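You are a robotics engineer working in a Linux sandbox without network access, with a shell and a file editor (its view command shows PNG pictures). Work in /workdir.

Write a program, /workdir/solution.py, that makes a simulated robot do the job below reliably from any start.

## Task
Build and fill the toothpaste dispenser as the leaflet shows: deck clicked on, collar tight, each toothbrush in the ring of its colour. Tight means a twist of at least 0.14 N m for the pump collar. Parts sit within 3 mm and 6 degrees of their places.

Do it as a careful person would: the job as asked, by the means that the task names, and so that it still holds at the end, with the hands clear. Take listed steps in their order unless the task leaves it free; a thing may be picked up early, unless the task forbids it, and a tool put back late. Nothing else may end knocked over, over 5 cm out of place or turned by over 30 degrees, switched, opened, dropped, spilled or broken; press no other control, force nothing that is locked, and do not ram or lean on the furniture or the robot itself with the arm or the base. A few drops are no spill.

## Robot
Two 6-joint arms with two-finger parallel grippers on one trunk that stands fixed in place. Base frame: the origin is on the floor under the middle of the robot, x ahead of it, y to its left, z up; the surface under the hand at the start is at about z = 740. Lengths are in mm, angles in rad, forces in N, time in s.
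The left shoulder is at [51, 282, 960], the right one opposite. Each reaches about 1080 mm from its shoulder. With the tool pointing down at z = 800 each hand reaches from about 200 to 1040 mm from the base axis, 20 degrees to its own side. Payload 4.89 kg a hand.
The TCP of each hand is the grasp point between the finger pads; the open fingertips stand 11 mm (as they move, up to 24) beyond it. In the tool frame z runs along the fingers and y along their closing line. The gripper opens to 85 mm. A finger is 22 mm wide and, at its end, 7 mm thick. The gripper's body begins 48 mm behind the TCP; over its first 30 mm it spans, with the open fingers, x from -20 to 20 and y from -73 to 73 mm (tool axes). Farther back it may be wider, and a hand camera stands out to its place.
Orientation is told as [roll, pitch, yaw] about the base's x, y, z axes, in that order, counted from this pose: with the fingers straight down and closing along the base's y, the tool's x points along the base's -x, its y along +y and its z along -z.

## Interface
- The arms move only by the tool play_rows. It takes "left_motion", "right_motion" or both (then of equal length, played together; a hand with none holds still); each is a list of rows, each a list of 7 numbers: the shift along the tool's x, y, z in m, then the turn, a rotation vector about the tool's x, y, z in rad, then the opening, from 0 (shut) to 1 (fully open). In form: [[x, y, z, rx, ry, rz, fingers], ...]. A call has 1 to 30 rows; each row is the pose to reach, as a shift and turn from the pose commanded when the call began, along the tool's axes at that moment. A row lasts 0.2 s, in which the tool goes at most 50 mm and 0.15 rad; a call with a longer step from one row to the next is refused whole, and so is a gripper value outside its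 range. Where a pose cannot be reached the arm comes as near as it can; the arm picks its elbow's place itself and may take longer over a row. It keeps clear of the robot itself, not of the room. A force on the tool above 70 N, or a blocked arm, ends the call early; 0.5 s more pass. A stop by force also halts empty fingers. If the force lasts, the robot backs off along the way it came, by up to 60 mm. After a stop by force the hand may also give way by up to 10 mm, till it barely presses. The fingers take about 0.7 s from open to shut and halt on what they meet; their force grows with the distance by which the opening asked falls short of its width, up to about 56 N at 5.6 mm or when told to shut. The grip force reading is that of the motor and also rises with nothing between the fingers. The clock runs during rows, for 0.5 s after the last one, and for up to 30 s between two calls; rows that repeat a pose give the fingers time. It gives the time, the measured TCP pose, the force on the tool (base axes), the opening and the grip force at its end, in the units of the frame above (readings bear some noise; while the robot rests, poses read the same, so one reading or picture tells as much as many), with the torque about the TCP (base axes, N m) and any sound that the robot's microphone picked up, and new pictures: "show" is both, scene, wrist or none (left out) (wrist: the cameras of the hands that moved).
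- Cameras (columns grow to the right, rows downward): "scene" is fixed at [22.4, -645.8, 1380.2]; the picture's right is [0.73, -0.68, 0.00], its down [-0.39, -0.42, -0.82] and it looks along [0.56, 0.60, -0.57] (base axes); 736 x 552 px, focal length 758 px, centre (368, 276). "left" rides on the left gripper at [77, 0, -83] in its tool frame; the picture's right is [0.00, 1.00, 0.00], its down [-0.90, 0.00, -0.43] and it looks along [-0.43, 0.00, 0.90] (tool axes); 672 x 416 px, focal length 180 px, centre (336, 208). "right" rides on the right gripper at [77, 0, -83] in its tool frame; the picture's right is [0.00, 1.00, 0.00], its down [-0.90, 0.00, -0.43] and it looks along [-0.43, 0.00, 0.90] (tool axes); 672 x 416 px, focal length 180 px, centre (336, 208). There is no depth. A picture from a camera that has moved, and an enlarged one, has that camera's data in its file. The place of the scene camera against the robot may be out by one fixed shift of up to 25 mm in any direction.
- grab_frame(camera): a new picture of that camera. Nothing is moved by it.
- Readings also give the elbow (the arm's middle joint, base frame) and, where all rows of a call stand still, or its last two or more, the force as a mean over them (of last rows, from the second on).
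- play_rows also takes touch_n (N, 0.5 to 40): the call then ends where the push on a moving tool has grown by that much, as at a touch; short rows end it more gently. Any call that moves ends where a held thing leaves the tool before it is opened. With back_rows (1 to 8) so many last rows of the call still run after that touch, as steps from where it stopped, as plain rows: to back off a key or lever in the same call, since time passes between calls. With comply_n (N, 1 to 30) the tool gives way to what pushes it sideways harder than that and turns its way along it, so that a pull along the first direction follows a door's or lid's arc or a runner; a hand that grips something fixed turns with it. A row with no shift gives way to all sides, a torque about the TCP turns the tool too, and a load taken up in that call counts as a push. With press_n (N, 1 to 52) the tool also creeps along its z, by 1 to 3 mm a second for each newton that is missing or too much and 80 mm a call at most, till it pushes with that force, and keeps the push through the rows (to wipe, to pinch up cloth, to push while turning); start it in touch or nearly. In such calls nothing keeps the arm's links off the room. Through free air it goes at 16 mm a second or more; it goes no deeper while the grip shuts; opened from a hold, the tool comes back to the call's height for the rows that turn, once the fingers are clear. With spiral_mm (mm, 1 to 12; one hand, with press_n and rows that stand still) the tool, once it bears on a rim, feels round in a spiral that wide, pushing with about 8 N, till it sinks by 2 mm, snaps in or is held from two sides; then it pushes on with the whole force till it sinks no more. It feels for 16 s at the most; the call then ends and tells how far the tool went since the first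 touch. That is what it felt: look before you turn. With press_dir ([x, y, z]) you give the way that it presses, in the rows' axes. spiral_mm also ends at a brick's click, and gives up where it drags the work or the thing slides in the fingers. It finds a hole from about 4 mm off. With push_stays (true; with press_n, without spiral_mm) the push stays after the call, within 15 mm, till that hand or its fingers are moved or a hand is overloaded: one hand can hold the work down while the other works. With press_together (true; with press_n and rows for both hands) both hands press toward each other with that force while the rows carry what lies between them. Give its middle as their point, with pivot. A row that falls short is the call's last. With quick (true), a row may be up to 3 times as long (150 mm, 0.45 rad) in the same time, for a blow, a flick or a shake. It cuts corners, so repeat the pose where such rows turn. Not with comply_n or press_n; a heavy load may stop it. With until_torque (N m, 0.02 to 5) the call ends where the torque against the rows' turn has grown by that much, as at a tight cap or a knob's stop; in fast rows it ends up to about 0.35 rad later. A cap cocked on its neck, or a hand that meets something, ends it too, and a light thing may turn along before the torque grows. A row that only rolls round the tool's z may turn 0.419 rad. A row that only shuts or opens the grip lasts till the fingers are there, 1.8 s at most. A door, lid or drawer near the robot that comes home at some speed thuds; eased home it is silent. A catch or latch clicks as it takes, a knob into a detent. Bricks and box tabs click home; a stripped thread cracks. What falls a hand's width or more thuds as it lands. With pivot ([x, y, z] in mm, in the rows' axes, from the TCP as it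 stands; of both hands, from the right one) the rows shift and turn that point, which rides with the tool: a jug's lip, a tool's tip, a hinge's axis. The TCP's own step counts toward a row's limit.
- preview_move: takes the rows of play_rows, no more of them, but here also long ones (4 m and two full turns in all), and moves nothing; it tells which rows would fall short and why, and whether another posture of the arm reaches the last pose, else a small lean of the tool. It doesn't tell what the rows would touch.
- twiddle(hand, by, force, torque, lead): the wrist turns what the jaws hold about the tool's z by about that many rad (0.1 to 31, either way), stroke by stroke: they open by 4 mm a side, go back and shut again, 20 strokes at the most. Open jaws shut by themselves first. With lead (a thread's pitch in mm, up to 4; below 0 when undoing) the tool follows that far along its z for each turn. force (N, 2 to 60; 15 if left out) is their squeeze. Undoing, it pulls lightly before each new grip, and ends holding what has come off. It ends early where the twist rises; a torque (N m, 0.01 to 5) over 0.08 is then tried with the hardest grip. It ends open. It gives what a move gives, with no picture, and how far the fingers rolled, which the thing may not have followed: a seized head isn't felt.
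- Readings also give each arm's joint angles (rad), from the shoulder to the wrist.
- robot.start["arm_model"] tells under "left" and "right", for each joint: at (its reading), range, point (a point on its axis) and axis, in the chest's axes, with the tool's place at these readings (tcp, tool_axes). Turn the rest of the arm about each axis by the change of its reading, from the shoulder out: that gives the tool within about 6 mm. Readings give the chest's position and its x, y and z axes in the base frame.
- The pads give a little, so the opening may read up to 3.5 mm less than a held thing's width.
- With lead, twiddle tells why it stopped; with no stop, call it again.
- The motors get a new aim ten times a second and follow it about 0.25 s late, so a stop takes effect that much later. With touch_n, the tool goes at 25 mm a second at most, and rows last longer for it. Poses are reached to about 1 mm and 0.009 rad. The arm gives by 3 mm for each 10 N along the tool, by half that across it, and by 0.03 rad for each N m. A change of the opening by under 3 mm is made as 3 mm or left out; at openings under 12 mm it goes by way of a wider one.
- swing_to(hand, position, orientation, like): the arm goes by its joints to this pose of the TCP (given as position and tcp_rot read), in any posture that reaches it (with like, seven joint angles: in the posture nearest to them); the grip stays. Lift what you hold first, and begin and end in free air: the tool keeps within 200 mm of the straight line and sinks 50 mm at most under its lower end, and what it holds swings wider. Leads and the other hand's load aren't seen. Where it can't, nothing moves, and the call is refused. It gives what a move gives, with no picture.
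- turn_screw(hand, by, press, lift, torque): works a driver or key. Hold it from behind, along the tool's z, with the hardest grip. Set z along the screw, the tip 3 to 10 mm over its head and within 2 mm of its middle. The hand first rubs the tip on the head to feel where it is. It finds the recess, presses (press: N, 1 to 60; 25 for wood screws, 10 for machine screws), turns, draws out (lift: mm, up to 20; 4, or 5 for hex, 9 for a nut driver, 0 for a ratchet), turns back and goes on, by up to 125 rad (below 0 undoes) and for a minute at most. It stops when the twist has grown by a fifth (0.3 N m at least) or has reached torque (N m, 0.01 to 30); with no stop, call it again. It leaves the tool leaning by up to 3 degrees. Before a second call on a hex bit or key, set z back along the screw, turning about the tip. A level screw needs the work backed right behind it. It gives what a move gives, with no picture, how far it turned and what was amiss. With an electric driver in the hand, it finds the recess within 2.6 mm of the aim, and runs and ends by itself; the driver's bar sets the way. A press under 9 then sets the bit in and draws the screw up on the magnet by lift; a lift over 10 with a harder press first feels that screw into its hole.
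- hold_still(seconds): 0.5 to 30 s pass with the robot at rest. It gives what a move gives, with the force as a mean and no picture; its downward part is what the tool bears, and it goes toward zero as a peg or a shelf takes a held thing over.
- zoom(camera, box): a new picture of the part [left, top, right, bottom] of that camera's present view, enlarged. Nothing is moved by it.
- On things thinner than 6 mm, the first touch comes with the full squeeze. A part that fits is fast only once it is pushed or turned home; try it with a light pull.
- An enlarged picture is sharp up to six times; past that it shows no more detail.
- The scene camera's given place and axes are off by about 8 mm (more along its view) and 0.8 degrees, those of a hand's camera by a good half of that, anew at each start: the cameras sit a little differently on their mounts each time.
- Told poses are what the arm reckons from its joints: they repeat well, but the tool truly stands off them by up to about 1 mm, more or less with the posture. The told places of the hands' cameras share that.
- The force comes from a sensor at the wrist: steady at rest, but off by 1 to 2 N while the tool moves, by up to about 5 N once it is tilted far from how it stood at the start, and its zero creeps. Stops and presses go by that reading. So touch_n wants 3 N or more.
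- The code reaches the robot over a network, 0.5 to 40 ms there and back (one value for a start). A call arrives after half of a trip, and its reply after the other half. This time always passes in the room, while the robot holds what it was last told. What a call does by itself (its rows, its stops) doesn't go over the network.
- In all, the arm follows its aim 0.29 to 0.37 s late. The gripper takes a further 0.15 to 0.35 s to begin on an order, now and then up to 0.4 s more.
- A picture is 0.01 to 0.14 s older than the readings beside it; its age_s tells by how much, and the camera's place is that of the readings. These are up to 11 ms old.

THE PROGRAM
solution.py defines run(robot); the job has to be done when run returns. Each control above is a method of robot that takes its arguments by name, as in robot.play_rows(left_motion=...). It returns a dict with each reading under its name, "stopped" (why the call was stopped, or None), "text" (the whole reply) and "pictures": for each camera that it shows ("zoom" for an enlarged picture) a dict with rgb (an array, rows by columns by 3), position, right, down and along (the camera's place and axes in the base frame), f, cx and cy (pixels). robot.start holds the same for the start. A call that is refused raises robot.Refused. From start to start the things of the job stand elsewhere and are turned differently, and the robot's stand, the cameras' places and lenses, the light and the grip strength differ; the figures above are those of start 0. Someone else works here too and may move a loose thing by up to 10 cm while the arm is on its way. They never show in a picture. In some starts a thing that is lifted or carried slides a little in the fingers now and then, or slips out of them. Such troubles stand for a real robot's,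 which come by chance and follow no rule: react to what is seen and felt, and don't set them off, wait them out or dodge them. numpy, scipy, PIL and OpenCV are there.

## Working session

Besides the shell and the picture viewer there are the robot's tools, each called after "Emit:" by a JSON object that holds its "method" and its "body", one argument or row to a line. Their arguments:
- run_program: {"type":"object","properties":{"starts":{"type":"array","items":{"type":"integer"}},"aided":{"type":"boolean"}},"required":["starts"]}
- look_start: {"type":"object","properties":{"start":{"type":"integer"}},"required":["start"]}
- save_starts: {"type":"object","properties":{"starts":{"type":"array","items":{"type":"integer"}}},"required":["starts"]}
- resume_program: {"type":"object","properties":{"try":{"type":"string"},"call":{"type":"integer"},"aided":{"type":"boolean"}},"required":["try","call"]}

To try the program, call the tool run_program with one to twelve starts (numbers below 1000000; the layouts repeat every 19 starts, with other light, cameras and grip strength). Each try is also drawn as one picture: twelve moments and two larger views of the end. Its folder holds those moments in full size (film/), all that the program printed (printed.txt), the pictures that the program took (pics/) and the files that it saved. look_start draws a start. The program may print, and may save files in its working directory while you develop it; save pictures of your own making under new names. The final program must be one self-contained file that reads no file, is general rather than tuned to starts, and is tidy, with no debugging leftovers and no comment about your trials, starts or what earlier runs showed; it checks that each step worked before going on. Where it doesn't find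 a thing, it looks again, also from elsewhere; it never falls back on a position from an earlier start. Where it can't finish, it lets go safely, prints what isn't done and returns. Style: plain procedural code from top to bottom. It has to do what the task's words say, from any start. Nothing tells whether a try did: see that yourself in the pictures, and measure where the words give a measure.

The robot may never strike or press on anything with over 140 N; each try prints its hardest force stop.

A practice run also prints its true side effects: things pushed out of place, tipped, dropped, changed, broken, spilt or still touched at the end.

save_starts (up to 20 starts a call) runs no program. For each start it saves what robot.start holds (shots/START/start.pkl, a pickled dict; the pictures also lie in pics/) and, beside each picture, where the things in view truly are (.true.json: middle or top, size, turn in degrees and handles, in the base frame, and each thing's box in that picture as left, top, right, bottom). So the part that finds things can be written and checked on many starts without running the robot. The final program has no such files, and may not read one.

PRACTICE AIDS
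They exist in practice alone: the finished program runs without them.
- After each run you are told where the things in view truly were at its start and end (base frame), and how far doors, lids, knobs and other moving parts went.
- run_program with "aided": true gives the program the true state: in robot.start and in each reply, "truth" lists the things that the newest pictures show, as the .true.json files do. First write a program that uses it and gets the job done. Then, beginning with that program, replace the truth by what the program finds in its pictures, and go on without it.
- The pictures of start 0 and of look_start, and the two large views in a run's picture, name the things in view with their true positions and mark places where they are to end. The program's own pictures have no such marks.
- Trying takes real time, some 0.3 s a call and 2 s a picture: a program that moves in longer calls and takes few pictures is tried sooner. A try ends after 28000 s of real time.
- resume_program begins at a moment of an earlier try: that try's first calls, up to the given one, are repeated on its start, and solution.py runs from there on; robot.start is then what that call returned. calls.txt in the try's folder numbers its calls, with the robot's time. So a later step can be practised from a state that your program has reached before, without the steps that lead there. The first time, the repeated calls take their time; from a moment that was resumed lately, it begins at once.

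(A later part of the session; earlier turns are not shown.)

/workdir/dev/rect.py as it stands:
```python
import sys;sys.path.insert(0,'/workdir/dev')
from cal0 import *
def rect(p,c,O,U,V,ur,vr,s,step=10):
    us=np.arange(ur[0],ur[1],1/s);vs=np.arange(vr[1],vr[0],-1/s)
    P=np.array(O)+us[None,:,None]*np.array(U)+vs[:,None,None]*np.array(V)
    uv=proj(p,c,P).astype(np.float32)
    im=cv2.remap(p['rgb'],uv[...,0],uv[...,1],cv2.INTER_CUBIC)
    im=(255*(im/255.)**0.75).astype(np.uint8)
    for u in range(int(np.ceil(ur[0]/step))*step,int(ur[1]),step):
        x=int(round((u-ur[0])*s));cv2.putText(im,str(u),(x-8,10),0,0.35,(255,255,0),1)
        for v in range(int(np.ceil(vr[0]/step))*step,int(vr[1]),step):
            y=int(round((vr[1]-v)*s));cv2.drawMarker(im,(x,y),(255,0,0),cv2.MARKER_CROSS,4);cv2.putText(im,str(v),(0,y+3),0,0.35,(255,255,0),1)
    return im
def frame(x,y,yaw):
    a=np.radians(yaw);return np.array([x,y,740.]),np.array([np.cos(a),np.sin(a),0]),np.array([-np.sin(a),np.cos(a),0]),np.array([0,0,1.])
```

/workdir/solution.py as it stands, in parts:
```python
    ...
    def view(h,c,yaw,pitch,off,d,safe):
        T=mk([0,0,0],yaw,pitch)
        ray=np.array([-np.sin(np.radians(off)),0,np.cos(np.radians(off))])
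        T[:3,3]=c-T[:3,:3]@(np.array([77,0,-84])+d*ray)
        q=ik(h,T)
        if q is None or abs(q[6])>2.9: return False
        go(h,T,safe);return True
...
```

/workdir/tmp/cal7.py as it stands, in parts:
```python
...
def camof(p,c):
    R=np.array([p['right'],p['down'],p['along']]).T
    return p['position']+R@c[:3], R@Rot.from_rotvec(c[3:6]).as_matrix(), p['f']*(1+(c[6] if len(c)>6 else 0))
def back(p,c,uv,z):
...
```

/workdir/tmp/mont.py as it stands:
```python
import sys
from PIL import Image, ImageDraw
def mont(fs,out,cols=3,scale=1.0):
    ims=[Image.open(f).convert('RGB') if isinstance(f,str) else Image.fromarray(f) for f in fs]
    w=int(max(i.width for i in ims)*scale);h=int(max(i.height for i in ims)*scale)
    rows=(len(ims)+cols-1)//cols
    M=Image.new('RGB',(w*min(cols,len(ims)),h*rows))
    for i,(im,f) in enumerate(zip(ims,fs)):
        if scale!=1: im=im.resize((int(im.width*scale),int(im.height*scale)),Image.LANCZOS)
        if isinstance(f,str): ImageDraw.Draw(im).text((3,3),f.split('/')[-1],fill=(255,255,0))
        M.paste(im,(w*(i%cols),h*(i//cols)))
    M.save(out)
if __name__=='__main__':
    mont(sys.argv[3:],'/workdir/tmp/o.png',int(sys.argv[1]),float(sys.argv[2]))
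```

View /workdir/tmp/o.png

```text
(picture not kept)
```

```bash
cd /workdir; mkdir -p src; cat > src/00_head.py <<'E'
"""Builds and fills the toothpaste dispenser with two arms and their wrist cameras.

Lengths are in mm. A pose is a 4 x 4 matrix in the base frame. A part's own frame has its
origin in the middle of its foot, z up and y toward the back, as it sits in the dispenser.
"""
import itertools

import cv2
import numpy as np
from scipy.optimize import least_squares
from scipy.spatial.transform import Rotation

TABLE = 740.0
HANDS = ("left", "right")
SIDE = {"left": 1, "right": -1}
OTHER = {"left": "right", "right": "left"}
UP = np.array([0.0, 0.0, 1.0])


# ---------------------------------------------------------------- poses

def shift(x=0.0, y=0.0, z=0.0):
    pose = np.eye(4)
    pose[:3, 3] = x, y, z
    return pose


def turn(axis, degrees):
    i, j = {"x": (1, 2), "y": (2, 0), "z": (0, 1)}[axis]
    c, s = np.cos(np.radians(degrees)), np.sin(np.radians(degrees))
    pose = np.eye(4)
    pose[i, i], pose[i, j], pose[j, i], pose[j, j] = c, -s, s, c
    return pose


def inverse(pose):
    back = np.eye(4)
    back[:3, :3] = pose[:3, :3].T
    back[:3, 3] = -pose[:3, 3] @ pose[:3, :3]
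    return back


def apply(pose, points):
    return np.asarray(points, float) @ pose[:3, :3].T + pose[:3, 3]


def nudged(pose, step, pivot):
    """The pose shifted by step[:3] and turned by the rotation vector step[3:] about pivot."""
    motion = np.eye(4)
    motion[:3, :3] = Rotation.from_rotvec(step[3:6]).as_matrix()
    motion[:3, 3] = pivot + step[:3] - motion[:3, :3] @ pivot
    return motion @ pose


def rotation_vector(pose):
    return Rotation.from_matrix(pose[:3, :3]).as_rotvec()


def heading(pose):
    return np.degrees(np.arctan2(pose[1, 0], pose[0, 0]))


def angle_between(a, b):
    return np.degrees(np.arctan2(np.linalg.norm(np.cross(a, b)), np.dot(a, b)))


def unit(vectors):
    return vectors / np.maximum(np.linalg.norm(vectors, axis=-1, keepdims=True), 1e-12)


DOWN = turn("y", 180)


E
cat > src/10_shapes.py <<'E'
# ---------------------------------------------------------------- shapes

def capped(rings):
    """Closes a stack of outlines at both ends."""
    rings = np.array(rings, float)
    ends = [np.broadcast_to(ring.mean(0), ring.shape) for ring in (rings[0], rings[-1])]
    return np.array([ends[0], *rings, ends[1]])


def box(x0, x1, y0, y1, z0, z1):
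    return capped([[(x1, y1, z), (x0, y1, z), (x0, y0, z), (x1, y0, z)] for z in (z0, z1)])


def prism(half_x, half_y, radius, profile, x=0.0, y=0.0):
    """A rectangle with round corners, swept along a profile of (inset, height) pairs."""
    angles = np.radians(np.arange(4)[:, None] * 90 + np.linspace(0, 90, 4)).ravel()
    sign_x, sign_y = np.repeat([1, -1, -1, 1], 4), np.repeat([1, 1, -1, -1], 4)
    rings = []
    for inset, z in profile:
        r = max(radius - inset, 0.05)
        rings.append(np.c_[x + sign_x * (half_x - inset - r) + r * np.cos(angles),
                           y + sign_y * (half_y - inset - r) + r * np.sin(angles),
                           np.full(len(angles), z)])
    return capped(rings)


def lathe(profile, x=0.0, y=0.0, corners=32):
    """A round body from (radius, height) pairs, or an oval one from (x, y radius, height)."""
    angles = np.arange(corners) * 2 * np.pi / corners
    return capped([np.c_[x + level[0] * np.cos(angles), y + level[-2] * np.sin(angles),
                         np.full(corners, level[-1])] for level in profile])


def filleted(z0, z1, radius):
    """The profile of a slab with rounded edges."""
    arc = [(radius * (1 - np.sin(a)), radius * (1 - np.cos(a))) for a in np.radians([0, 30, 60, 90])]
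    return [(inset, z0 + rise) for inset, rise in arc] + [(inset, z1 - rise) for inset, rise in arc[::-1]]


def mesh(solids):
    """Edges and triangles of a list of (colour, solid) pairs."""
    edges, faces, normals, colours = [], [], [], []
    for colour, rings in solids:
        ahead = np.roll(rings, -1, axis=1)
        normal = unit(np.cross(ahead[1:] - rings[:-1], rings[1:] - ahead[:-1]))
        for edge in ((rings[1:-1], ahead[1:-1], normal[:-1], normal[1:]),
                     (rings[1:-2], rings[2:-1], np.roll(normal, 1, axis=1)[1:-1], normal[1:-1])):
            edges.append(np.stack(edge, axis=2).reshape(-1, 4, 3))
        for face in ((rings[:-1], ahead[:-1], ahead[1:]), (rings[:-1], ahead[1:], rings[1:])):
            faces.append(np.stack(face, axis=2).reshape(-1, 3, 3))
            normals.append(normal.reshape(-1, 3))
            colours += [colour] * len(normals[-1])
    edges, faces = np.concatenate(edges), np.concatenate(faces)
    areas = np.linalg.norm(np.cross(faces[:, 1] - faces[:, 0], faces[:, 2] - faces[:, 0]), axis=1) / 2
    bend = (np.cross(edges[:, 2], edges[:, 3]) * unit(edges[:, 1] - edges[:, 0])).sum(1)
    level = np.abs(edges[:, 1, 2] - edges[:, 0, 2]) < 1e-9
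    real = areas > 1e-6
    low, high = faces.min((0, 1)), faces.max((0, 1))
    return {"edges": edges, "sharp": np.where(level, -bend, bend) > 0.85,
            "faces": faces[real], "normals": np.concatenate(normals)[real], "areas": areas[real],
            "colours": np.array(colours)[real], "middle": (low + high) / 2,
            "corners": np.array(list(itertools.product(*zip(low, high))))}


E
cat > src/30_edges.py <<'E'
# ---------------------------------------------------------------- fitting outlines to pictures

def project(view, points):
    seen = (points - view["eye"]) @ view["axes"]
    return view["f"] * seen[..., :2] / np.maximum(seen[..., 2:], 1.0) + view["centre"]


def onto_plane(view, pixels, z):
    rays = np.c_[(pixels - view["centre"]) / view["f"], np.ones(len(pixels))] @ view["axes"].T
    return view["eye"] + rays * ((z - view["eye"][2]) / rays[:, 2:])


def in_picture(view, pixels, border=0):
    height, width = view["rgb"].shape[:2]
    return ((pixels >= border) & (pixels <= (width - 1 - border, height - 1 - border))).all(-1)


def sample(image, pixels):
    """Image values at a two-dimensional array of pixel positions."""
    return cv2.remap(image, pixels.astype(np.float32), None, cv2.INTER_LINEAR,
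                     borderMode=cv2.BORDER_REPLICATE)


def hidden(eye, points, bodies):
    """Which points are covered, seen from the eye, by one of the (model, pose) bodies."""
    covered = np.zeros(len(points), bool)
    for model, pose in bodies:
        origin = apply(inverse(pose), eye)
        rays = (points - eye) @ pose[:3, :3]
        slabs = (model["corners"][[0, -1], None] - origin) / np.where(np.abs(rays) < 1e-9, 1e-9, rays)
        near = np.flatnonzero((slabs.min(0).max(1) <= np.minimum(slabs.max(0).min(1), 1)) & ~covered)
        if not len(near):
            continue
        a, b, c = (model["faces"] - origin).transpose(1, 0, 2)
        facing = (a * model["normals"]).sum(1) < 0
        a, b, c, normals, rays = a[facing], b[facing], c[facing], model["normals"][facing], rays[near]
        through = (rays @ np.cross(a, b).T <= 0) & (rays @ np.cross(b, c).T <= 0) & (rays @ np.cross(c, a).T <= 0)
        covered[near] = (through & (rays @ normals.T < (a * normals).sum(1) - 0.05)).any(1)
    return covered


def contour(model, pose, view, bodies, spacing=5.0):
    """Evenly spaced visible spots on a model's outline: edge numbers and shares along them."""
    edges = model["edges"]
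    toward = apply(inverse(pose), view["eye"]) - edges[:, 0]
    front = (edges[:, 2:] * toward[:, None]).sum(2) > 0
    drawn = np.flatnonzero((front[:, 0] != front[:, 1]) | (model["sharp"] & front.all(1)))
    ends = project(view, apply(pose, edges[drawn, :2]))
    lengths = np.clip(np.linalg.norm(ends[:, 1] - ends[:, 0], axis=1), 1e-6, 1500)
    total = np.cumsum(lengths)
    spots = np.arange(spacing / 2, total[-1], max(spacing, total[-1] / 1200))
    which = np.searchsorted(total, spots)
    numbers, shares = drawn[which], 1 - (total[which] - spots) / lengths[which]
    points = apply(pose, edge_points(model, numbers, shares) + 0.2 * edges[numbers, 2:].sum(1))
    keep = in_picture(view, project(view, points), 4)
    keep[keep] = ~hidden(view["eye"], points[keep], [(model, pose), *bodies, *view["bodies"]])
    return numbers[keep], shares[keep]


def edge_points(model, numbers, shares):
    edges = model["edges"][numbers]
    return edges[:, 0] + shares[:, None] * (edges[:, 1] - edges[:, 0])


def edge_profiles(model, pose, view, numbers, shares, reach):
    """Strength of the picture's edges across the outline, to reach pixels on either side."""
    points = apply(pose, edge_points(model, numbers, shares))
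    along = unit(model["edges"][numbers, 1] - model["edges"][numbers, 0]) @ pose[:3, :3].T
    pixels = project(view, points)
    tangent = unit(project(view, points + 0.1 * along) - pixels)
    across = tangent[:, ::-1] * (1, -1)
    grid = pixels[:, None] + np.arange(-reach - 1, reach + 2)[:, None] * across[:, None]
    colours = sum(sample(view["rgb"], grid + side * tangent[:, None]) for side in (-1.5, 0, 1.5)) / 3
    strength = np.linalg.norm(colours[:, 2:] - colours[:, :-2], axis=2)
    return points, pixels, across, strength


def nearest_edges(strength, spread):
    """For each profile the offset of the likeliest edge, and how clear that edge is (0 to 1)."""
    before, middle, after = strength[:, :-2], strength[:, 1:-1], strength[:, 2:]
    offsets = np.arange(middle.shape[1]) - middle.shape[1] // 2
    peaks = np.where((middle >= before) & (middle > after), np.maximum(middle - 4, 0), 0)
    best = np.arange(len(peaks)), (peaks ** 0.7 * np.exp(-0.5 * (offsets / spread) ** 2)).argmax(1)
    fraction = 0.5 * (after[best] - before[best]) / np.maximum(2 * middle[best] - before[best] - after[best], 1e-6)
    return offsets[best[1]] + np.clip(fraction, -0.5, 0.5), peaks[best] / (peaks[best] + 15)


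def pixel_rates(view, points, across):
    """How many pixels each point moves across its edge for each mm along x, y and z."""
    seen = (points - view["eye"]) @ view["axes"]
    depthwise = -(seen[:, :2] * across).sum(1) / seen[:, 2]
    return view["f"] / seen[:, 2:] * np.c_[across, depthwise] @ view["axes"].T


E
cat > dev/pm.py <<'E'
import pickle,sys
for f in ('00_head','10_shapes','30_edges'): exec(open(f'/workdir/src/{f}.py').read())
sys.path.insert(0,'/workdir/tmp')
from mont import mont
from types import SimpleNamespace as NS
np.set_printoptions(precision=3,suppress=True,linewidth=200)
def rim(z0,z1,t): return [(0,z0),(0,z1),(t,z1),(t,z0)]
B={}
B['deck']=(dict(zt=12,zb=6,rx=-96,ry=40,rs=34,R=11.5,r=6.4,hx=-75,hy=-22,hr=12.5,f0=-46,f1=42,fy=14,ft=2.5,sx=2.5,sy=-28,sa=35,sb=28.5,st=3,sz=17,bx=85,by=31,bR=26,br=23,bz=20),
 lambda p:[prism(118,63,4,[(0,p.zb),(0,p.zt)]),box(-113,113,-58,58,0,p.zb)]+[lathe([(p.R,p.zt),(p.R,p.zt+.3),(p.r,p.zt+.3),(p.r,p.zt)],p.rx+k*p.rs,p.ry) for k in range(4)]+
 [lathe([(p.hr,p.zt-1),(p.hr,p.zt+.01)],p.hx,p.hy),prism((p.f1-p.f0)/2,p.ft,1.5,filleted(5,32,1.5),(p.f0+p.f1)/2,p.fy),prism(p.sa,p.sb,2,rim(p.zt-1,p.sz,p.st),p.sx,p.sy)]+[lathe([(p.bR,p.zt-1),(p.bR,p.bz),(p.br,p.bz),(p.br,p.zt-1)],p.bx,s*p.by) for s in(-1,1)])
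B['case']=(dict(t=4,fl=3,g0=-96,g1=-54,gz=8,w0=32,w1=89.5,wz=35,px=-75,py=-22,pa=19.5,pt=3,pz=21,rx=-45,ry=40,ra=67.5,rb=17.5,rt=3,rz=11,dy=2,dz=14,dt=3,s0=-101.5,s1=-48.5,sy=-54,st=2.5,sz=58,l0=-95,l1=-55),
 lambda p:[box(-118,118,-63,63,0,p.fl),box(-118,118,63-p.t,63,0,62),box(-118,-118+p.t,-63,63,0,62),box(118-p.t,118,-63,63,0,62),box(-118,p.g0,-63,-63+p.t,0,62),box(p.g0,p.g1,-63,-63+p.t,0,p.gz),box(p.g1,p.w0,-63,-63+p.t,0,62),box(p.w0,p.w1,-63,-63+p.t,p.wz,62),box(p.w1,118,-63,-63+p.t,0,62),
  prism(p.pa,p.pa,2,rim(1,p.pz,p.pt),p.px,p.py),prism(p.ra,p.rb,2,rim(1,p.rz,p.rt),p.rx,p.ry),box(p.w0-p.dt,p.w0,-60,p.dy+p.dt,1,p.dz),box(p.w1,p.w1+p.dt,-60,p.dy+p.dt,1,p.dz),box(p.w0,p.w1,p.dy,p.dy+p.dt,1,p.dz),
  box(p.s0-p.st,p.s0,-60,p.sy+p.st,1,p.sz),box(p.s1,p.s1+p.st,-60,p.sy+p.st,1,p.sz),box(p.s0-p.st,p.l0,p.sy,p.sy+p.st,1,p.sz),box(p.l1,p.s1+p.st,p.sy,p.sy+p.st,1,p.sz)])
B['rest']=(dict(h=14,r=3,hr=6.4,tx=3,ty=11,sp=34),lambda p:[prism(64,14,p.r,[(0,0),(0,p.h)]),prism(p.tx,p.ty,1.5,filleted(5,54,1.5))]+[lathe([(p.hr,p.h-1),(p.hr,p.h+.01)],(k-1.5)*p.sp) for k in range(4)])
B['pump']=(dict(a=16,h=60,r=3.5,R=12,c=1,b=6.5,B=8,bz=1.5),lambda p:[prism(p.a,p.a,p.r,filleted(0,p.h,p.r)),lathe([(p.R,p.h-1),(p.R,82-p.c),(p.R-p.c,82),(p.B,82),(p.b,82-p.bz),(p.b,62)])])
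B['paddle']=(dict(a=26,t=2,r=1,h=57),lambda p:[prism(p.a,p.t,p.r,filleted(0,p.h,p.r))])
B['block']=(dict(a=40,b=60,r=4,h=28,hy=30,hr=7),lambda p:[prism(p.a,p.b,p.r,[(0,0),(0,p.h)]),lathe([(p.hr,p.h-1),(p.hr,p.h+.01)],0,p.hy)])
B['rack']=(dict(a=90,b=22,r=4,h=40),lambda p:[prism(p.a,p.b,p.r,[(0,0),(0,p.h)])])
B['drawer']=(dict(a=28,b=32,r=3,t=2.5,h=30,kx=7,ky=50,k0=6,k1=26,kr=2.5),lambda p:[prism(p.a,p.b,p.r,[(0,0),(0,p.h),(p.t,p.h),(p.t,2)]),prism(p.kx,(p.ky-p.b+2.4)/2,p.kr,filleted(p.k0,p.k1,p.kr),0,-(p.ky+p.b-2.4)/2)])
B['collar']=(dict(R=19,h=17,b=12,B=13,c=1),lambda p:[lathe([(p.R,0),(p.R,p.h),(p.B,p.h),(p.b,p.h-p.c),(p.b,0)])])
B['holder']=(dict(a=31,b=25,r=5,t=3,h=16),lambda p:[prism(p.a,p.b,p.r,[(0,0),(0,p.h),(p.t,p.h),(p.t,3)])])
B['soap']=(dict(a=26,b=19,r=7,h=24),lambda p:[prism(p.a,p.b,p.r,filleted(0,p.h,p.r))])
B['beaker']=(dict(r=22,R=27,h=78,t=1.6),lambda p:[lathe([(p.r,0),(p.R,p.h),(p.R-p.t,p.h),(p.r-p.t,3)])])
B['tube']=(dict(n=6,nl=22,sh=29,R=17,W=25,cz=148,mw=21,mt=9.5,L=155),lambda p:[lathe([(p.n-1,0),(p.n,1),(p.n,p.nl),(p.R,p.sh),(p.mw,p.mt,88),(p.W,0.8,p.cz),(p.W,0.8,p.L)])])
B['brush']=(dict(r=5.5,R=6.4,z1=74,z2=97,r3=5.8,n=3,z4=135,z5=157,hx=5.7,ht=2.4,bx=5,by=11.5,b0=160,b1=184,hy=0),lambda p:[lathe([(p.r,0),(p.r,p.z1),(p.R,p.z2),(p.r3,116),(p.n,p.z4),(p.n,p.z5+2)],corners=16),prism(p.hx,p.ht,2,filleted(p.z5,186,2),0,p.hy),box(-p.bx,p.bx,-p.by,0,p.b0,p.b1)])
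def build(n,**kw): return mesh([('x',s) for s in B[n][1](NS(**{**B[n][0],**kw}))])
def mkview(p,c):
    A=np.array([p['right'],p['down'],p['along']]).T
    if 'sm' not in p: p['sm']=cv2.GaussianBlur(p['rgb'].astype(np.float32),(0,0),0.7)
    return dict(rgb=p['sm'],eye=p['position']+A@c[:3],axes=A@Rotation.from_rotvec(c[3:6]).as_matrix(),f=p['f']*(1+(c[6] if len(c)>6 else 0)),centre=np.array([p['cx'],p['cy']])-.5,bodies=[])
def draw(v,bodies):
    im=(255*(v['rgb']/255)**.8).astype(np.uint8)
    for i,(m,T) in enumerate(bodies):
        n,s=contour(m,T,v,bodies[:i]+bodies[i+1:])
        for u in project(v,apply(T,edge_points(m,n,s))): im[int(round(u[1])),int(round(u[0]))]=(255,0,255)
    return im
def solve(items,C,shape,cam,spreads,verbose=True):
    """items: list of dict(n,T,pics,dof,occ)"""
    keys=[(n,k) for n in shape for k in B[n][0]]
    for sp in spreads:
        N=len(keys)+14+6*len(items);H=np.zeros((N,N));g=np.zeros(N);log=[]
        for ii,it in enumerate(items):
            m=build(it['n']);dm={j:build(n,**{k:B[n][0][k]+.01}) for j,(n,k) in enumerate(keys) if n==it['n']}
            for p in it['pics']:
                v=mkview(p,C[p['hand']]);n,s=contour(m,it['T'],v,[(build(o['n']),o['T']) for o in items if o is not it])
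                if len(n)<5: continue
                P,uv,ac,st=edge_profiles(m,it['T'],v,n,s,int(sp*2.5)+2);d,w=nearest_edges(st,sp);r=pixel_rates(v,P,ac)
                J=np.zeros((len(n),N))
                for j,m2 in dm.items(): J[:,j]=((apply(it['T'],edge_points(m2,n,s))-P)*r).sum(1)/.01
                o=len(keys)+7*(p['hand']=='right')
                if cam:
                    J[:,o:o+3]=-r@v['axes'];J[:,o+3:o+6]=-np.cross(P-v['eye'],r)@v['axes']
                    if cam==2: J[:,o+6]=((uv-v['centre'])*ac).sum(1)
                o=len(keys)+14+6*ii;J[:,o:o+6]=np.c_[r,np.cross(P-it['T'][:3,3],r)]*it['dof']
                w2=w/(1+(d/(sp*.5))**2)**2/(r**2).sum(1);H+=J.T@(J*w2[:,None]);g+=J.T@(w2*d)
                log.append(f"{it['n']}:{np.median(np.abs(d/np.linalg.norm(r,axis=1))[w>.3]):.2f}")
        x=np.linalg.solve(H+np.eye(N)*np.r_[np.ones(len(keys))*.3,np.ones(N-len(keys))*1e-2],g)
        for j,(n,k) in enumerate(keys): B[n][0][k]+=x[j]
        o=len(keys);C['left']=C['left']+x[o:o+7];C['right']=C['right']+x[o+7:o+14]
        for ii,it in enumerate(items): it['T']=nudged(it['T'],x[o+14+6*ii:][:6],it['T'][:3,3])
    if verbose:
        print(' '.join(log))
        if cam: print(C)
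        for it in items: print(it['n'],it['T'][:3,3],Rotation.from_matrix(it['T'][:3,:3]).as_euler('ZXZ' if it['n']=='tube' else 'xyz',degrees=True))
        for n in shape: print(n,{k:round(float(v),2) for k,v in B[n][0].items()})
PL=np.array([1,1,0,0,0,1.])
def at(x,y,yaw,z=0): return shift(x,y,740+z)@turn('z',yaw)
E
cat > tmp/f1.py <<'E'
exec(open('/workdir/dev/pm.py').read())
D=pickle.load(open('runs/006_start1/data.pkl','rb'));C={k:np.r_[v,0] for k,v in pickle.load(open('dev/cal006.pkl','rb')).items()}
def item(n,tag,T,h=None,dof=PL): return dict(n=n,T=T,pics=[p for p in D if p['tag']==tag and h in (None,p['hand'])],dof=dof)
its=[item('deck','top deck',at(503,-13,-85),h) for h in HANDS]+[item('case','dispenser case',at(678,-99,-87),h) for h in HANDS]
solve(its,C,[],1,[4,3,2],False)
solve(its,C,['deck','case'],1,[4,3,3,2,2,2,1.5,1.5])
pickle.dump(C,open('dev/cal006b.pkl','wb'))
ims=[draw(mkview(D[i],C[D[i]['hand']]),[(build(its[k]['n']),its[k]['T'])]) for i,k in ((1,2),(4,2),(44,3),(31,0),(33,0),(61,1))]
mont(ims,'tmp/o.png',3)
solve(its,C,['deck','case'],2,[1.5,1.5,1.5])
E
time python3 tmp/f1.py
```

```text
deck:0.06 deck:0.10 deck:0.12 deck:0.08 deck:0.10 deck:0.15 deck:0.07 deck:0.09 deck:0.08 deck:0.06 deck:0.09 case:0.07 case:0.20 case:0.12 case:0.10 case:0.18 case:0.13 case:0.11 case:0.15 case:0.16
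{'left': array([-6.152, -3.644, 15.892, -0.002, -0.003, -0.   ,  0.   ]), 'right': array([-2.688, -0.914, -4.405,  0.006, -0.007,  0.006,  0.   ])}
deck [502.423 -12.186 740.   ] [  0.     0.   -84.96]
deck [503.78  -13.233 740.   ] [  0.     0.   -84.94]
case [676.617 -99.062 740.   ] [  0.      0.    -87.011]
case [677.982 -99.929 740.   ] [  0.      0.    -87.034]
deck {'zt': 12.37, 'zb': 6.6, 'rx': -96.06, 'ry': 40.02, 'rs': 34.03, 'R': 11.48, 'r': 6.2, 'hx': -76.03, 'hy': -22.05, 'hr': 12.51, 'f0': -47.35, 'f1': 41.31, 'fy': 12.91, 'ft': 3.02, 'sx': 2.06, 'sy': -28.1, 'sa': 34.48, 'sb': 28.47, 'st': 2.78, 'sz': 18.08, 'bx': 84.12, 'by': 31.02, 'bR': 25.74, 'br': 23.18, 'bz': 19.18}
case {'t': 3.92, 'fl': 2.1, 'g0': -97.22, 'g1': -54.74, 'gz': 11.98, 'w0': 31.15, 'w1': 88.82, 'wz': 35.14, 'px': -76.06, 'py': -21.95, 'pa': 19.43, 'pt': 2.95, 'pz': 22.27, 'rx': -45.06, 'ry': 39.9, 'ra': 67.59, 'rb': 17.45, 'rt': 3.05, 'rz': 11.96, 'dy': 1.4, 'dz': 15.85, 'dt': 2.71, 's0': -102.77, 's1': -48.72, 'sy': -53.01, 'st': 1.28, 'sz': 57.56, 'l0': -95.46, 'l1': -55.63}
deck:0.06 deck:0.10 deck:0.11 deck:0.08 deck:0.10 deck:0.15 deck:0.07 deck:0.09 deck:0.08 deck:0.06 deck:0.09 case:0.06 case:0.21 case:0.12 case:0.09 case:0.17 case:0.12 case:0.09 case:0.15 case:0.16
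{'left': array([-6.152, -3.616, 15.993, -0.001, -0.003, -0.   , -0.001]), 'right': array([-2.69 , -0.905, -4.382,  0.006, -0.007,  0.006, -0.   ])}
deck [502.42  -12.186 740.   ] [  0.      0.    -84.961]
deck [503.78  -13.234 740.   ] [  0.      0.    -84.941]
case [676.613 -99.061 740.   ] [  0.      0.    -87.008]
case [677.98  -99.929 740.   ] [  0.      0.    -87.035]
deck {'zt': 12.37, 'zb': 6.6, 'rx': -96.06, 'ry': 40.02, 'rs': 34.03, 'R': 11.48, 'r': 6.2, 'hx': -76.03, 'hy': -22.05, 'hr': 12.5, 'f0': -47.51, 'f1': 41.34, 'fy': 12.91, 'ft': 3.02, 'sx': 2.06, 'sy': -28.1, 'sa': 34.49, 'sb': 28.47, 'st': 2.78, 'sz': 18.08, 'bx': 84.11, 'by': 31.02, 'bR': 25.7, 'br': 23.19, 'bz': 19.14}
case {'t': 3.93, 'fl': 2.08, 'g0': -97.29, 'g1': -54.75, 'gz': 12.08, 'w0': 31.17, 'w1': 88.82, 'wz': 35.14, 'px': -76.07, 'py': -21.94, 'pa': 19.42, 'pt': 2.95, 'pz': 22.27, 'rx': -45.08, 'ry': 39.91, 'ra': 67.6, 'rb': 17.44, 'rt': 3.04, 'rz': 11.95, 'dy': 1.4, 'dz': 15.84, 'dt': 2.73, 's0': -102.94, 's1': -48.67, 'sy': -52.88, 'st': 1.09, 'sz': 57.52, 'l0': -95.14, 'l1': -55.52}
real	0m7.066s
user	0m12.709s
sys	0m0.263s
```

View /workdir/tmp/o.png

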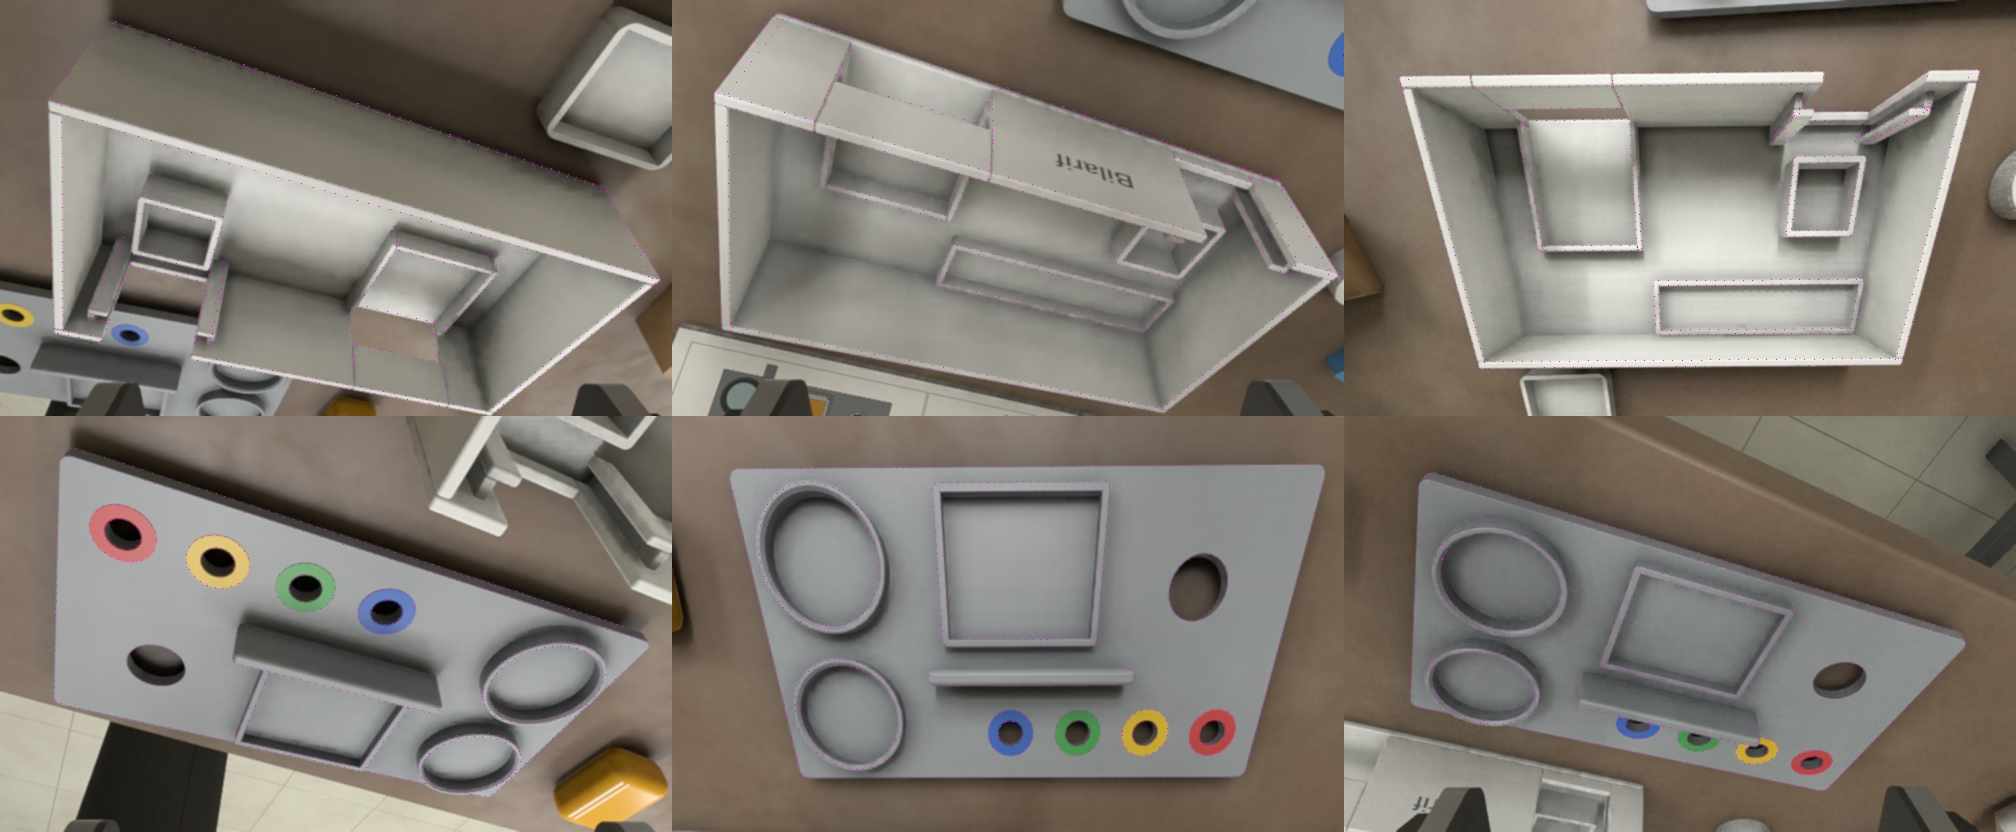

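```bash
cd /workdir; cat > tmp/f2.py <<'E'
exec(open('/workdir/dev/pm.py').read())
D=pickle.load(open('runs/006_start1/data.pkl','rb'));C=pickle.load(open('dev/cal006b.pkl','rb'))
def item(n,tag,T,h=None,dof=PL): return dict(n=n,T=T,pics=[p for p in D if p['tag'] in tag and h in (None,p['hand'])],dof=dof)
ims=[]
for n,tag,T,k in (('rest','brush rest',at(657,189,168),0),('pump','paste pump',at(496,372,129),2),('paddle','push paddle',at(567,349,-91,4),2),('drawer','floss drawer',at(837,244,159)@shift(0,9),2),('collar','pump collar',at(636,101,0),1),('holder','soap holder',at(792,-183,-86),0),('soap','amber soap',at(486,-191,178),0),('beaker','small beaker',at(484,-341,0),0),('tube','mint toothpaste',at(496,258,-108,13)@turn('x',97)@shift(0,0,-77.5),3)):
    its=[item(n,[tag],T,dof=np.ones(6) if n in('tube',) else np.array([1,1,0,1,1,1]) if n=='paddle' else PL)]
    solve(its,C,[],0,[10,8,6],False)
    solve(its,C,[n],0,[8,6,6,4,4,3,3,2,2,2])
    p=its[0]['pics'][k];ims.append(draw(mkview(p,C[p['hand']]),[(build(n),its[0]['T'])]))
sys.path.insert(0,'dev')
from rect import rect,frame
O,X,Y,Z=frame(676.617,-99.062,-87.011)
r=[rect(D[i],C['left'],O+Z*57.5,X,Y,(-110,-43),(-66,-46),10,5) for i in (0,3)];ims.append(np.vstack(r))
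D=pickle.load(open('runs/007_start7/data.pkl','rb'));C={k:np.r_[v,0] for k,v in pickle.load(open('dev/cal007.pkl','rb')).items()}
B['deck'][0].update(r=6.2,hx=-76,f0=-48,f1=42,fy=13,ft=3,sx=2,sa=34.5,st=2.8,sz=18,bx=84,bR=25.7,br=23.2,bz=19)
its=[item('deck',['top deck'],at(556,39,-87),h) for h in HANDS]
solve(its,C,[],1,[10,10,8,8,6,6,4,3,2,2,1.5]);pickle.dump(C,open('dev/cal007b.pkl','wb'))
its=[item('block',['block'],at(610,425,-90)@shift(0,35)),item('paddle',['block'],at(610,425,-90,4),dof=np.array([1,1,0,1,1,1]))]
solve(its,C,['block'],0,[20,20,15,15,10,8,6,4,3,2,2])
p=its[0]['pics'][2];ims.append(draw(mkview(p,C[p['hand']]),[(build(i['n']),i['T']) for i in its]))
its=[item('tube',['tube'],at(521,490,172,13)@turn('x',97)@shift(0,0,-77.5),dof=np.ones(6))]
solve(its,C,['tube'],0,[6,6,4,3,2,2])
its=[item('rack',['brushes','shaft'],at(764,-176,-81)@shift(67.5))]+[item('brush',['head','shaft'],at(764,-176,-81,4)@shift(45*k),dof=np.array([1,1,0,1,1,1])) for k in range(4)]
solve(its,C,['rack','brush'],0,[6,6,4,4,3,3,2,2])
p=D[31];ims.append(draw(mkview(p,C[p['hand']]),[(build(i['n']),i['T']) for i in its]))
mont(ims,'tmp/o.png',3)
E
time python3 tmp/f2.py | cut -c1-330
```

```text
rest:0.24 rest:0.12 rest:0.12 rest:0.05 rest:0.12
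rest [656.294 189.301 740.   ] [  0.      0.    167.613]
rest {'h': 15.25, 'r': 2.96, 'hr': 6.48, 'tx': 2.91, 'ty': 11.18, 'sp': 34.09}
pump:0.10 pump:0.19 pump:0.09 pump:0.09 pump:0.10 pump:0.14
pump [495.317 371.697 740.   ] [  0.      0.    128.353]
pump {'a': 16.06, 'h': 58.65, 'r': 4.28, 'R': 12.09, 'c': 0.0, 'b': 6.34, 'B': 6.78, 'bz': 0.8}
paddle:0.14 paddle:0.05 paddle:0.08 paddle:0.04
paddle [566.729 348.988 744.   ] [  0.669   0.027 -90.824]
paddle {'a': 25.79, 't': 2.19, 'r': -0.07, 'h': 57.28}
drawer:0.12 drawer:0.07 drawer:0.26 drawer:0.06 drawer:0.09
drawer [832.893 235.962 740.   ] [  0.     0.   158.92]
drawer {'a': 27.88, 'b': 31.89, 'r': 3.7, 't': 2.75, 'h': 30.28, 'kx': 7.12, 'ky': 50.15, 'k0': 5.63, 'k1': 25.29, 'kr': 2.99}
collar:0.13 collar:0.08 collar:0.04 collar:0.09 collar:0.14 collar:0.04
collar [635.256 100.867 740.   ] [0.    0.    0.473]
collar {'R': 19.11, 'h': 17.12, 'b': 12.45, 'B': 12.87, 'c': 0.49}
holder:0.08 holder:0.03 holder:0.20
holder [ 792.153 -183.653  740.   ] [  0.     0.   -85.72]
holder {'a': 30.93, 'b': 24.9, 'r': 5.61, 't': 2.87, 'h': 16.67}
soap:0.16 soap:0.03 soap:0.05 soap:0.02 soap:0.07
soap [ 486.416 -191.448  740.   ] [  0.      0.    178.418]
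soap {'a': 26.05, 'b': 19.05, 'r': 8.21, 'h': 24.68}
beaker:0.05 beaker:0.04 beaker:0.09 beaker:0.15 beaker:0.07
beaker [ 484.281 -342.199  740.   ] [0.    0.    0.503]
beaker {'r': 21.74, 'R': 27.06, 'h': 78.59, 't': 2.12}Traceback (most recent call last):
  File "/workdir/tmp/f2.py", line 8, in <module>
    solve(its,C,[n],0,[8,6,6,4,4,3,3,2,2,2])
    ~~~~~^^^^^^^^^^^^^^^^^^^^^^^^^^^^^^^^^^^
  File "<string>", line 45, in solve
TypeError: build() got multiple values for argument 'n'

real	0m1.976s
user	0m2.207s
sys	0m0.232s
```

View /workdir/tmp/o.png

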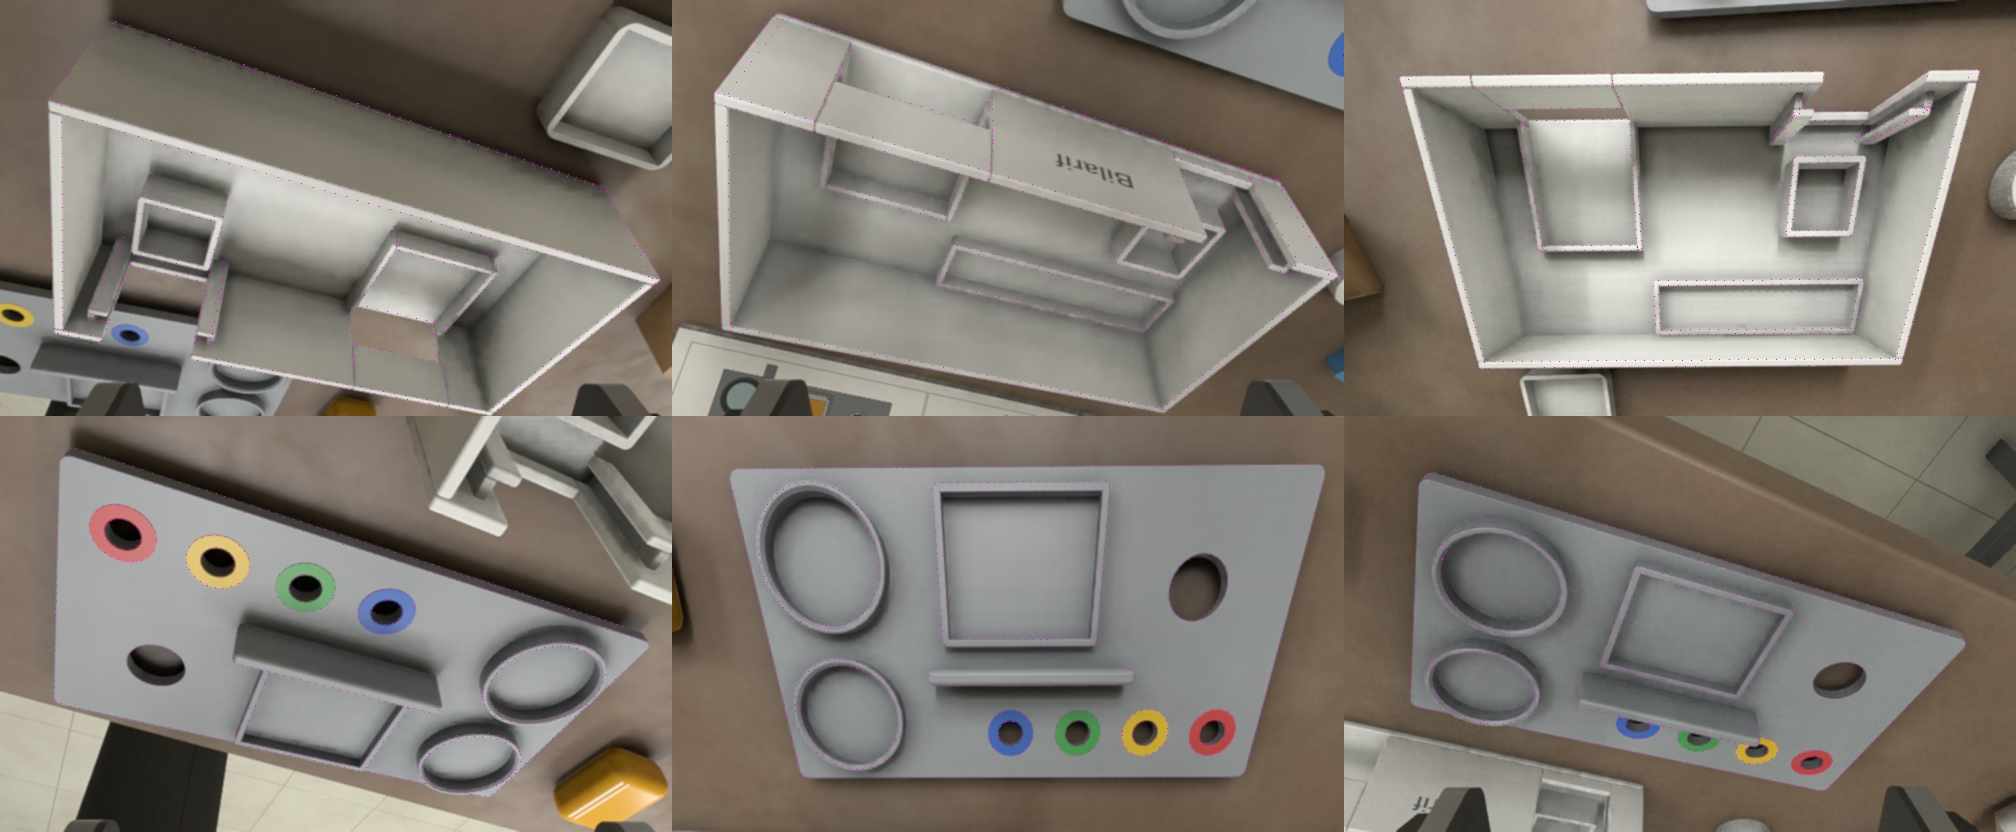

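```bash
cd /workdir; sed -i 's/def build(n,\*\*kw)/def build(n,\/,**kw)/' dev/pm.py; python3 tmp/f2.py | tail -n +25 | cut -c1-260; python3 -c "
from PIL import Image
im=Image.open('tmp/o.png');w,h=672,416
M=Image.new('RGB',(2*w,2*h))
for j,i in enumerate((8,9,10,11)): M.paste(im.crop((w*(i%3),h*(i//3),w*(i%3+1),h*(i//3+1))),(w*(j%2),h*(j//2)))
M.save('tmp/o.png')"
```

```text
tube:0.11 tube:0.08 tube:0.12 tube:0.11 tube:0.32
tube [568.137 235.672 762.353] [-107.322   96.399    7.561]
tube {'n': 6.01, 'nl': 23.36, 'sh': 29.79, 'R': 16.42, 'W': 25.35, 'cz': 150.7, 'mw': 20.36, 'mt': 13.54, 'L': 154.83}
deck:0.09 deck:0.07 deck:0.14 deck:0.17 deck:0.19 deck:0.09 deck:0.09 deck:0.07 deck:0.09 deck:0.08
{'left': array([-2.477,  0.533,  1.611, -0.007, -0.007, -0.003,  0.   ]), 'right': array([ 1.02 ,  2.904, -2.782,  0.002, -0.002,  0.007,  0.   ])}
deck [556.875  39.873 740.   ] [  0.      0.    -87.195]
deck [555.587  39.379 740.   ] [  0.      0.    -87.102]
block:0.12 block:0.05 block:0.17 block:0.15 paddle:0.19 paddle:0.07 paddle:0.10 paddle:0.24
block [645.635 425.987 740.   ] [  0.      0.    -89.961]
paddle [614.017 425.879 744.   ] [  3.86    0.041 -89.962]
block {'a': 39.9, 'b': 60.22, 'r': 3.81, 'h': 29.98, 'hy': 38.06, 'hr': -0.0}
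tube:0.05 tube:0.06 tube:0.04 tube:0.26 tube:0.23
tube [508.993 414.942 761.931] [171.052  96.191  -7.774]
tube {'n': 6.05, 'nl': 23.05, 'sh': 29.54, 'R': 16.1, 'W': 25.14, 'cz': 149.07, 'mw': 20.45, 'mt': 13.06, 'L': 154.04}
rack:0.07 rack:0.10 rack:0.27 rack:0.17 rack:0.07 rack:0.09 rack:0.09 rack:0.10 rack:0.08 rack:0.07 brush:0.23 brush:0.13 brush:0.15 brush:0.08 brush:0.20 brush:0.05 brush:0.27 brush:0.23 brush:0.15 brush:0.14 brush:0.21 brush:0.07 brush:0.20 brush:0.10 brush:
rack [ 777.292 -241.437  740.   ] [  0.      0.    -80.698]
brush [ 766.116 -174.719  744.   ] [ -0.096   0.11  -79.153]
brush [ 773.475 -219.161  744.   ] [ -0.047   0.09  -80.042]
brush [ 781.097 -263.534  744.   ] [  0.165   0.146 -81.387]
brush [ 788.786 -308.388  744.   ] [  0.357  -0.19  -79.926]
rack {'a': 90.06, 'b': 25.06, 'r': 4.21, 'h': 39.99}
brush {'r': 5.61, 'R': 6.59, 'z1': 74.78, 'z2': 98.95, 'r3': 5.7, 'n': 3.08, 'z4': 134.98, 'z5': 156.61, 'hx': 5.22, 'ht': 1.93, 'bx': 4.45, 'by': 14.13, 'b0': 160.58, 'b1': 183.39, 'hy': -2.47}
```

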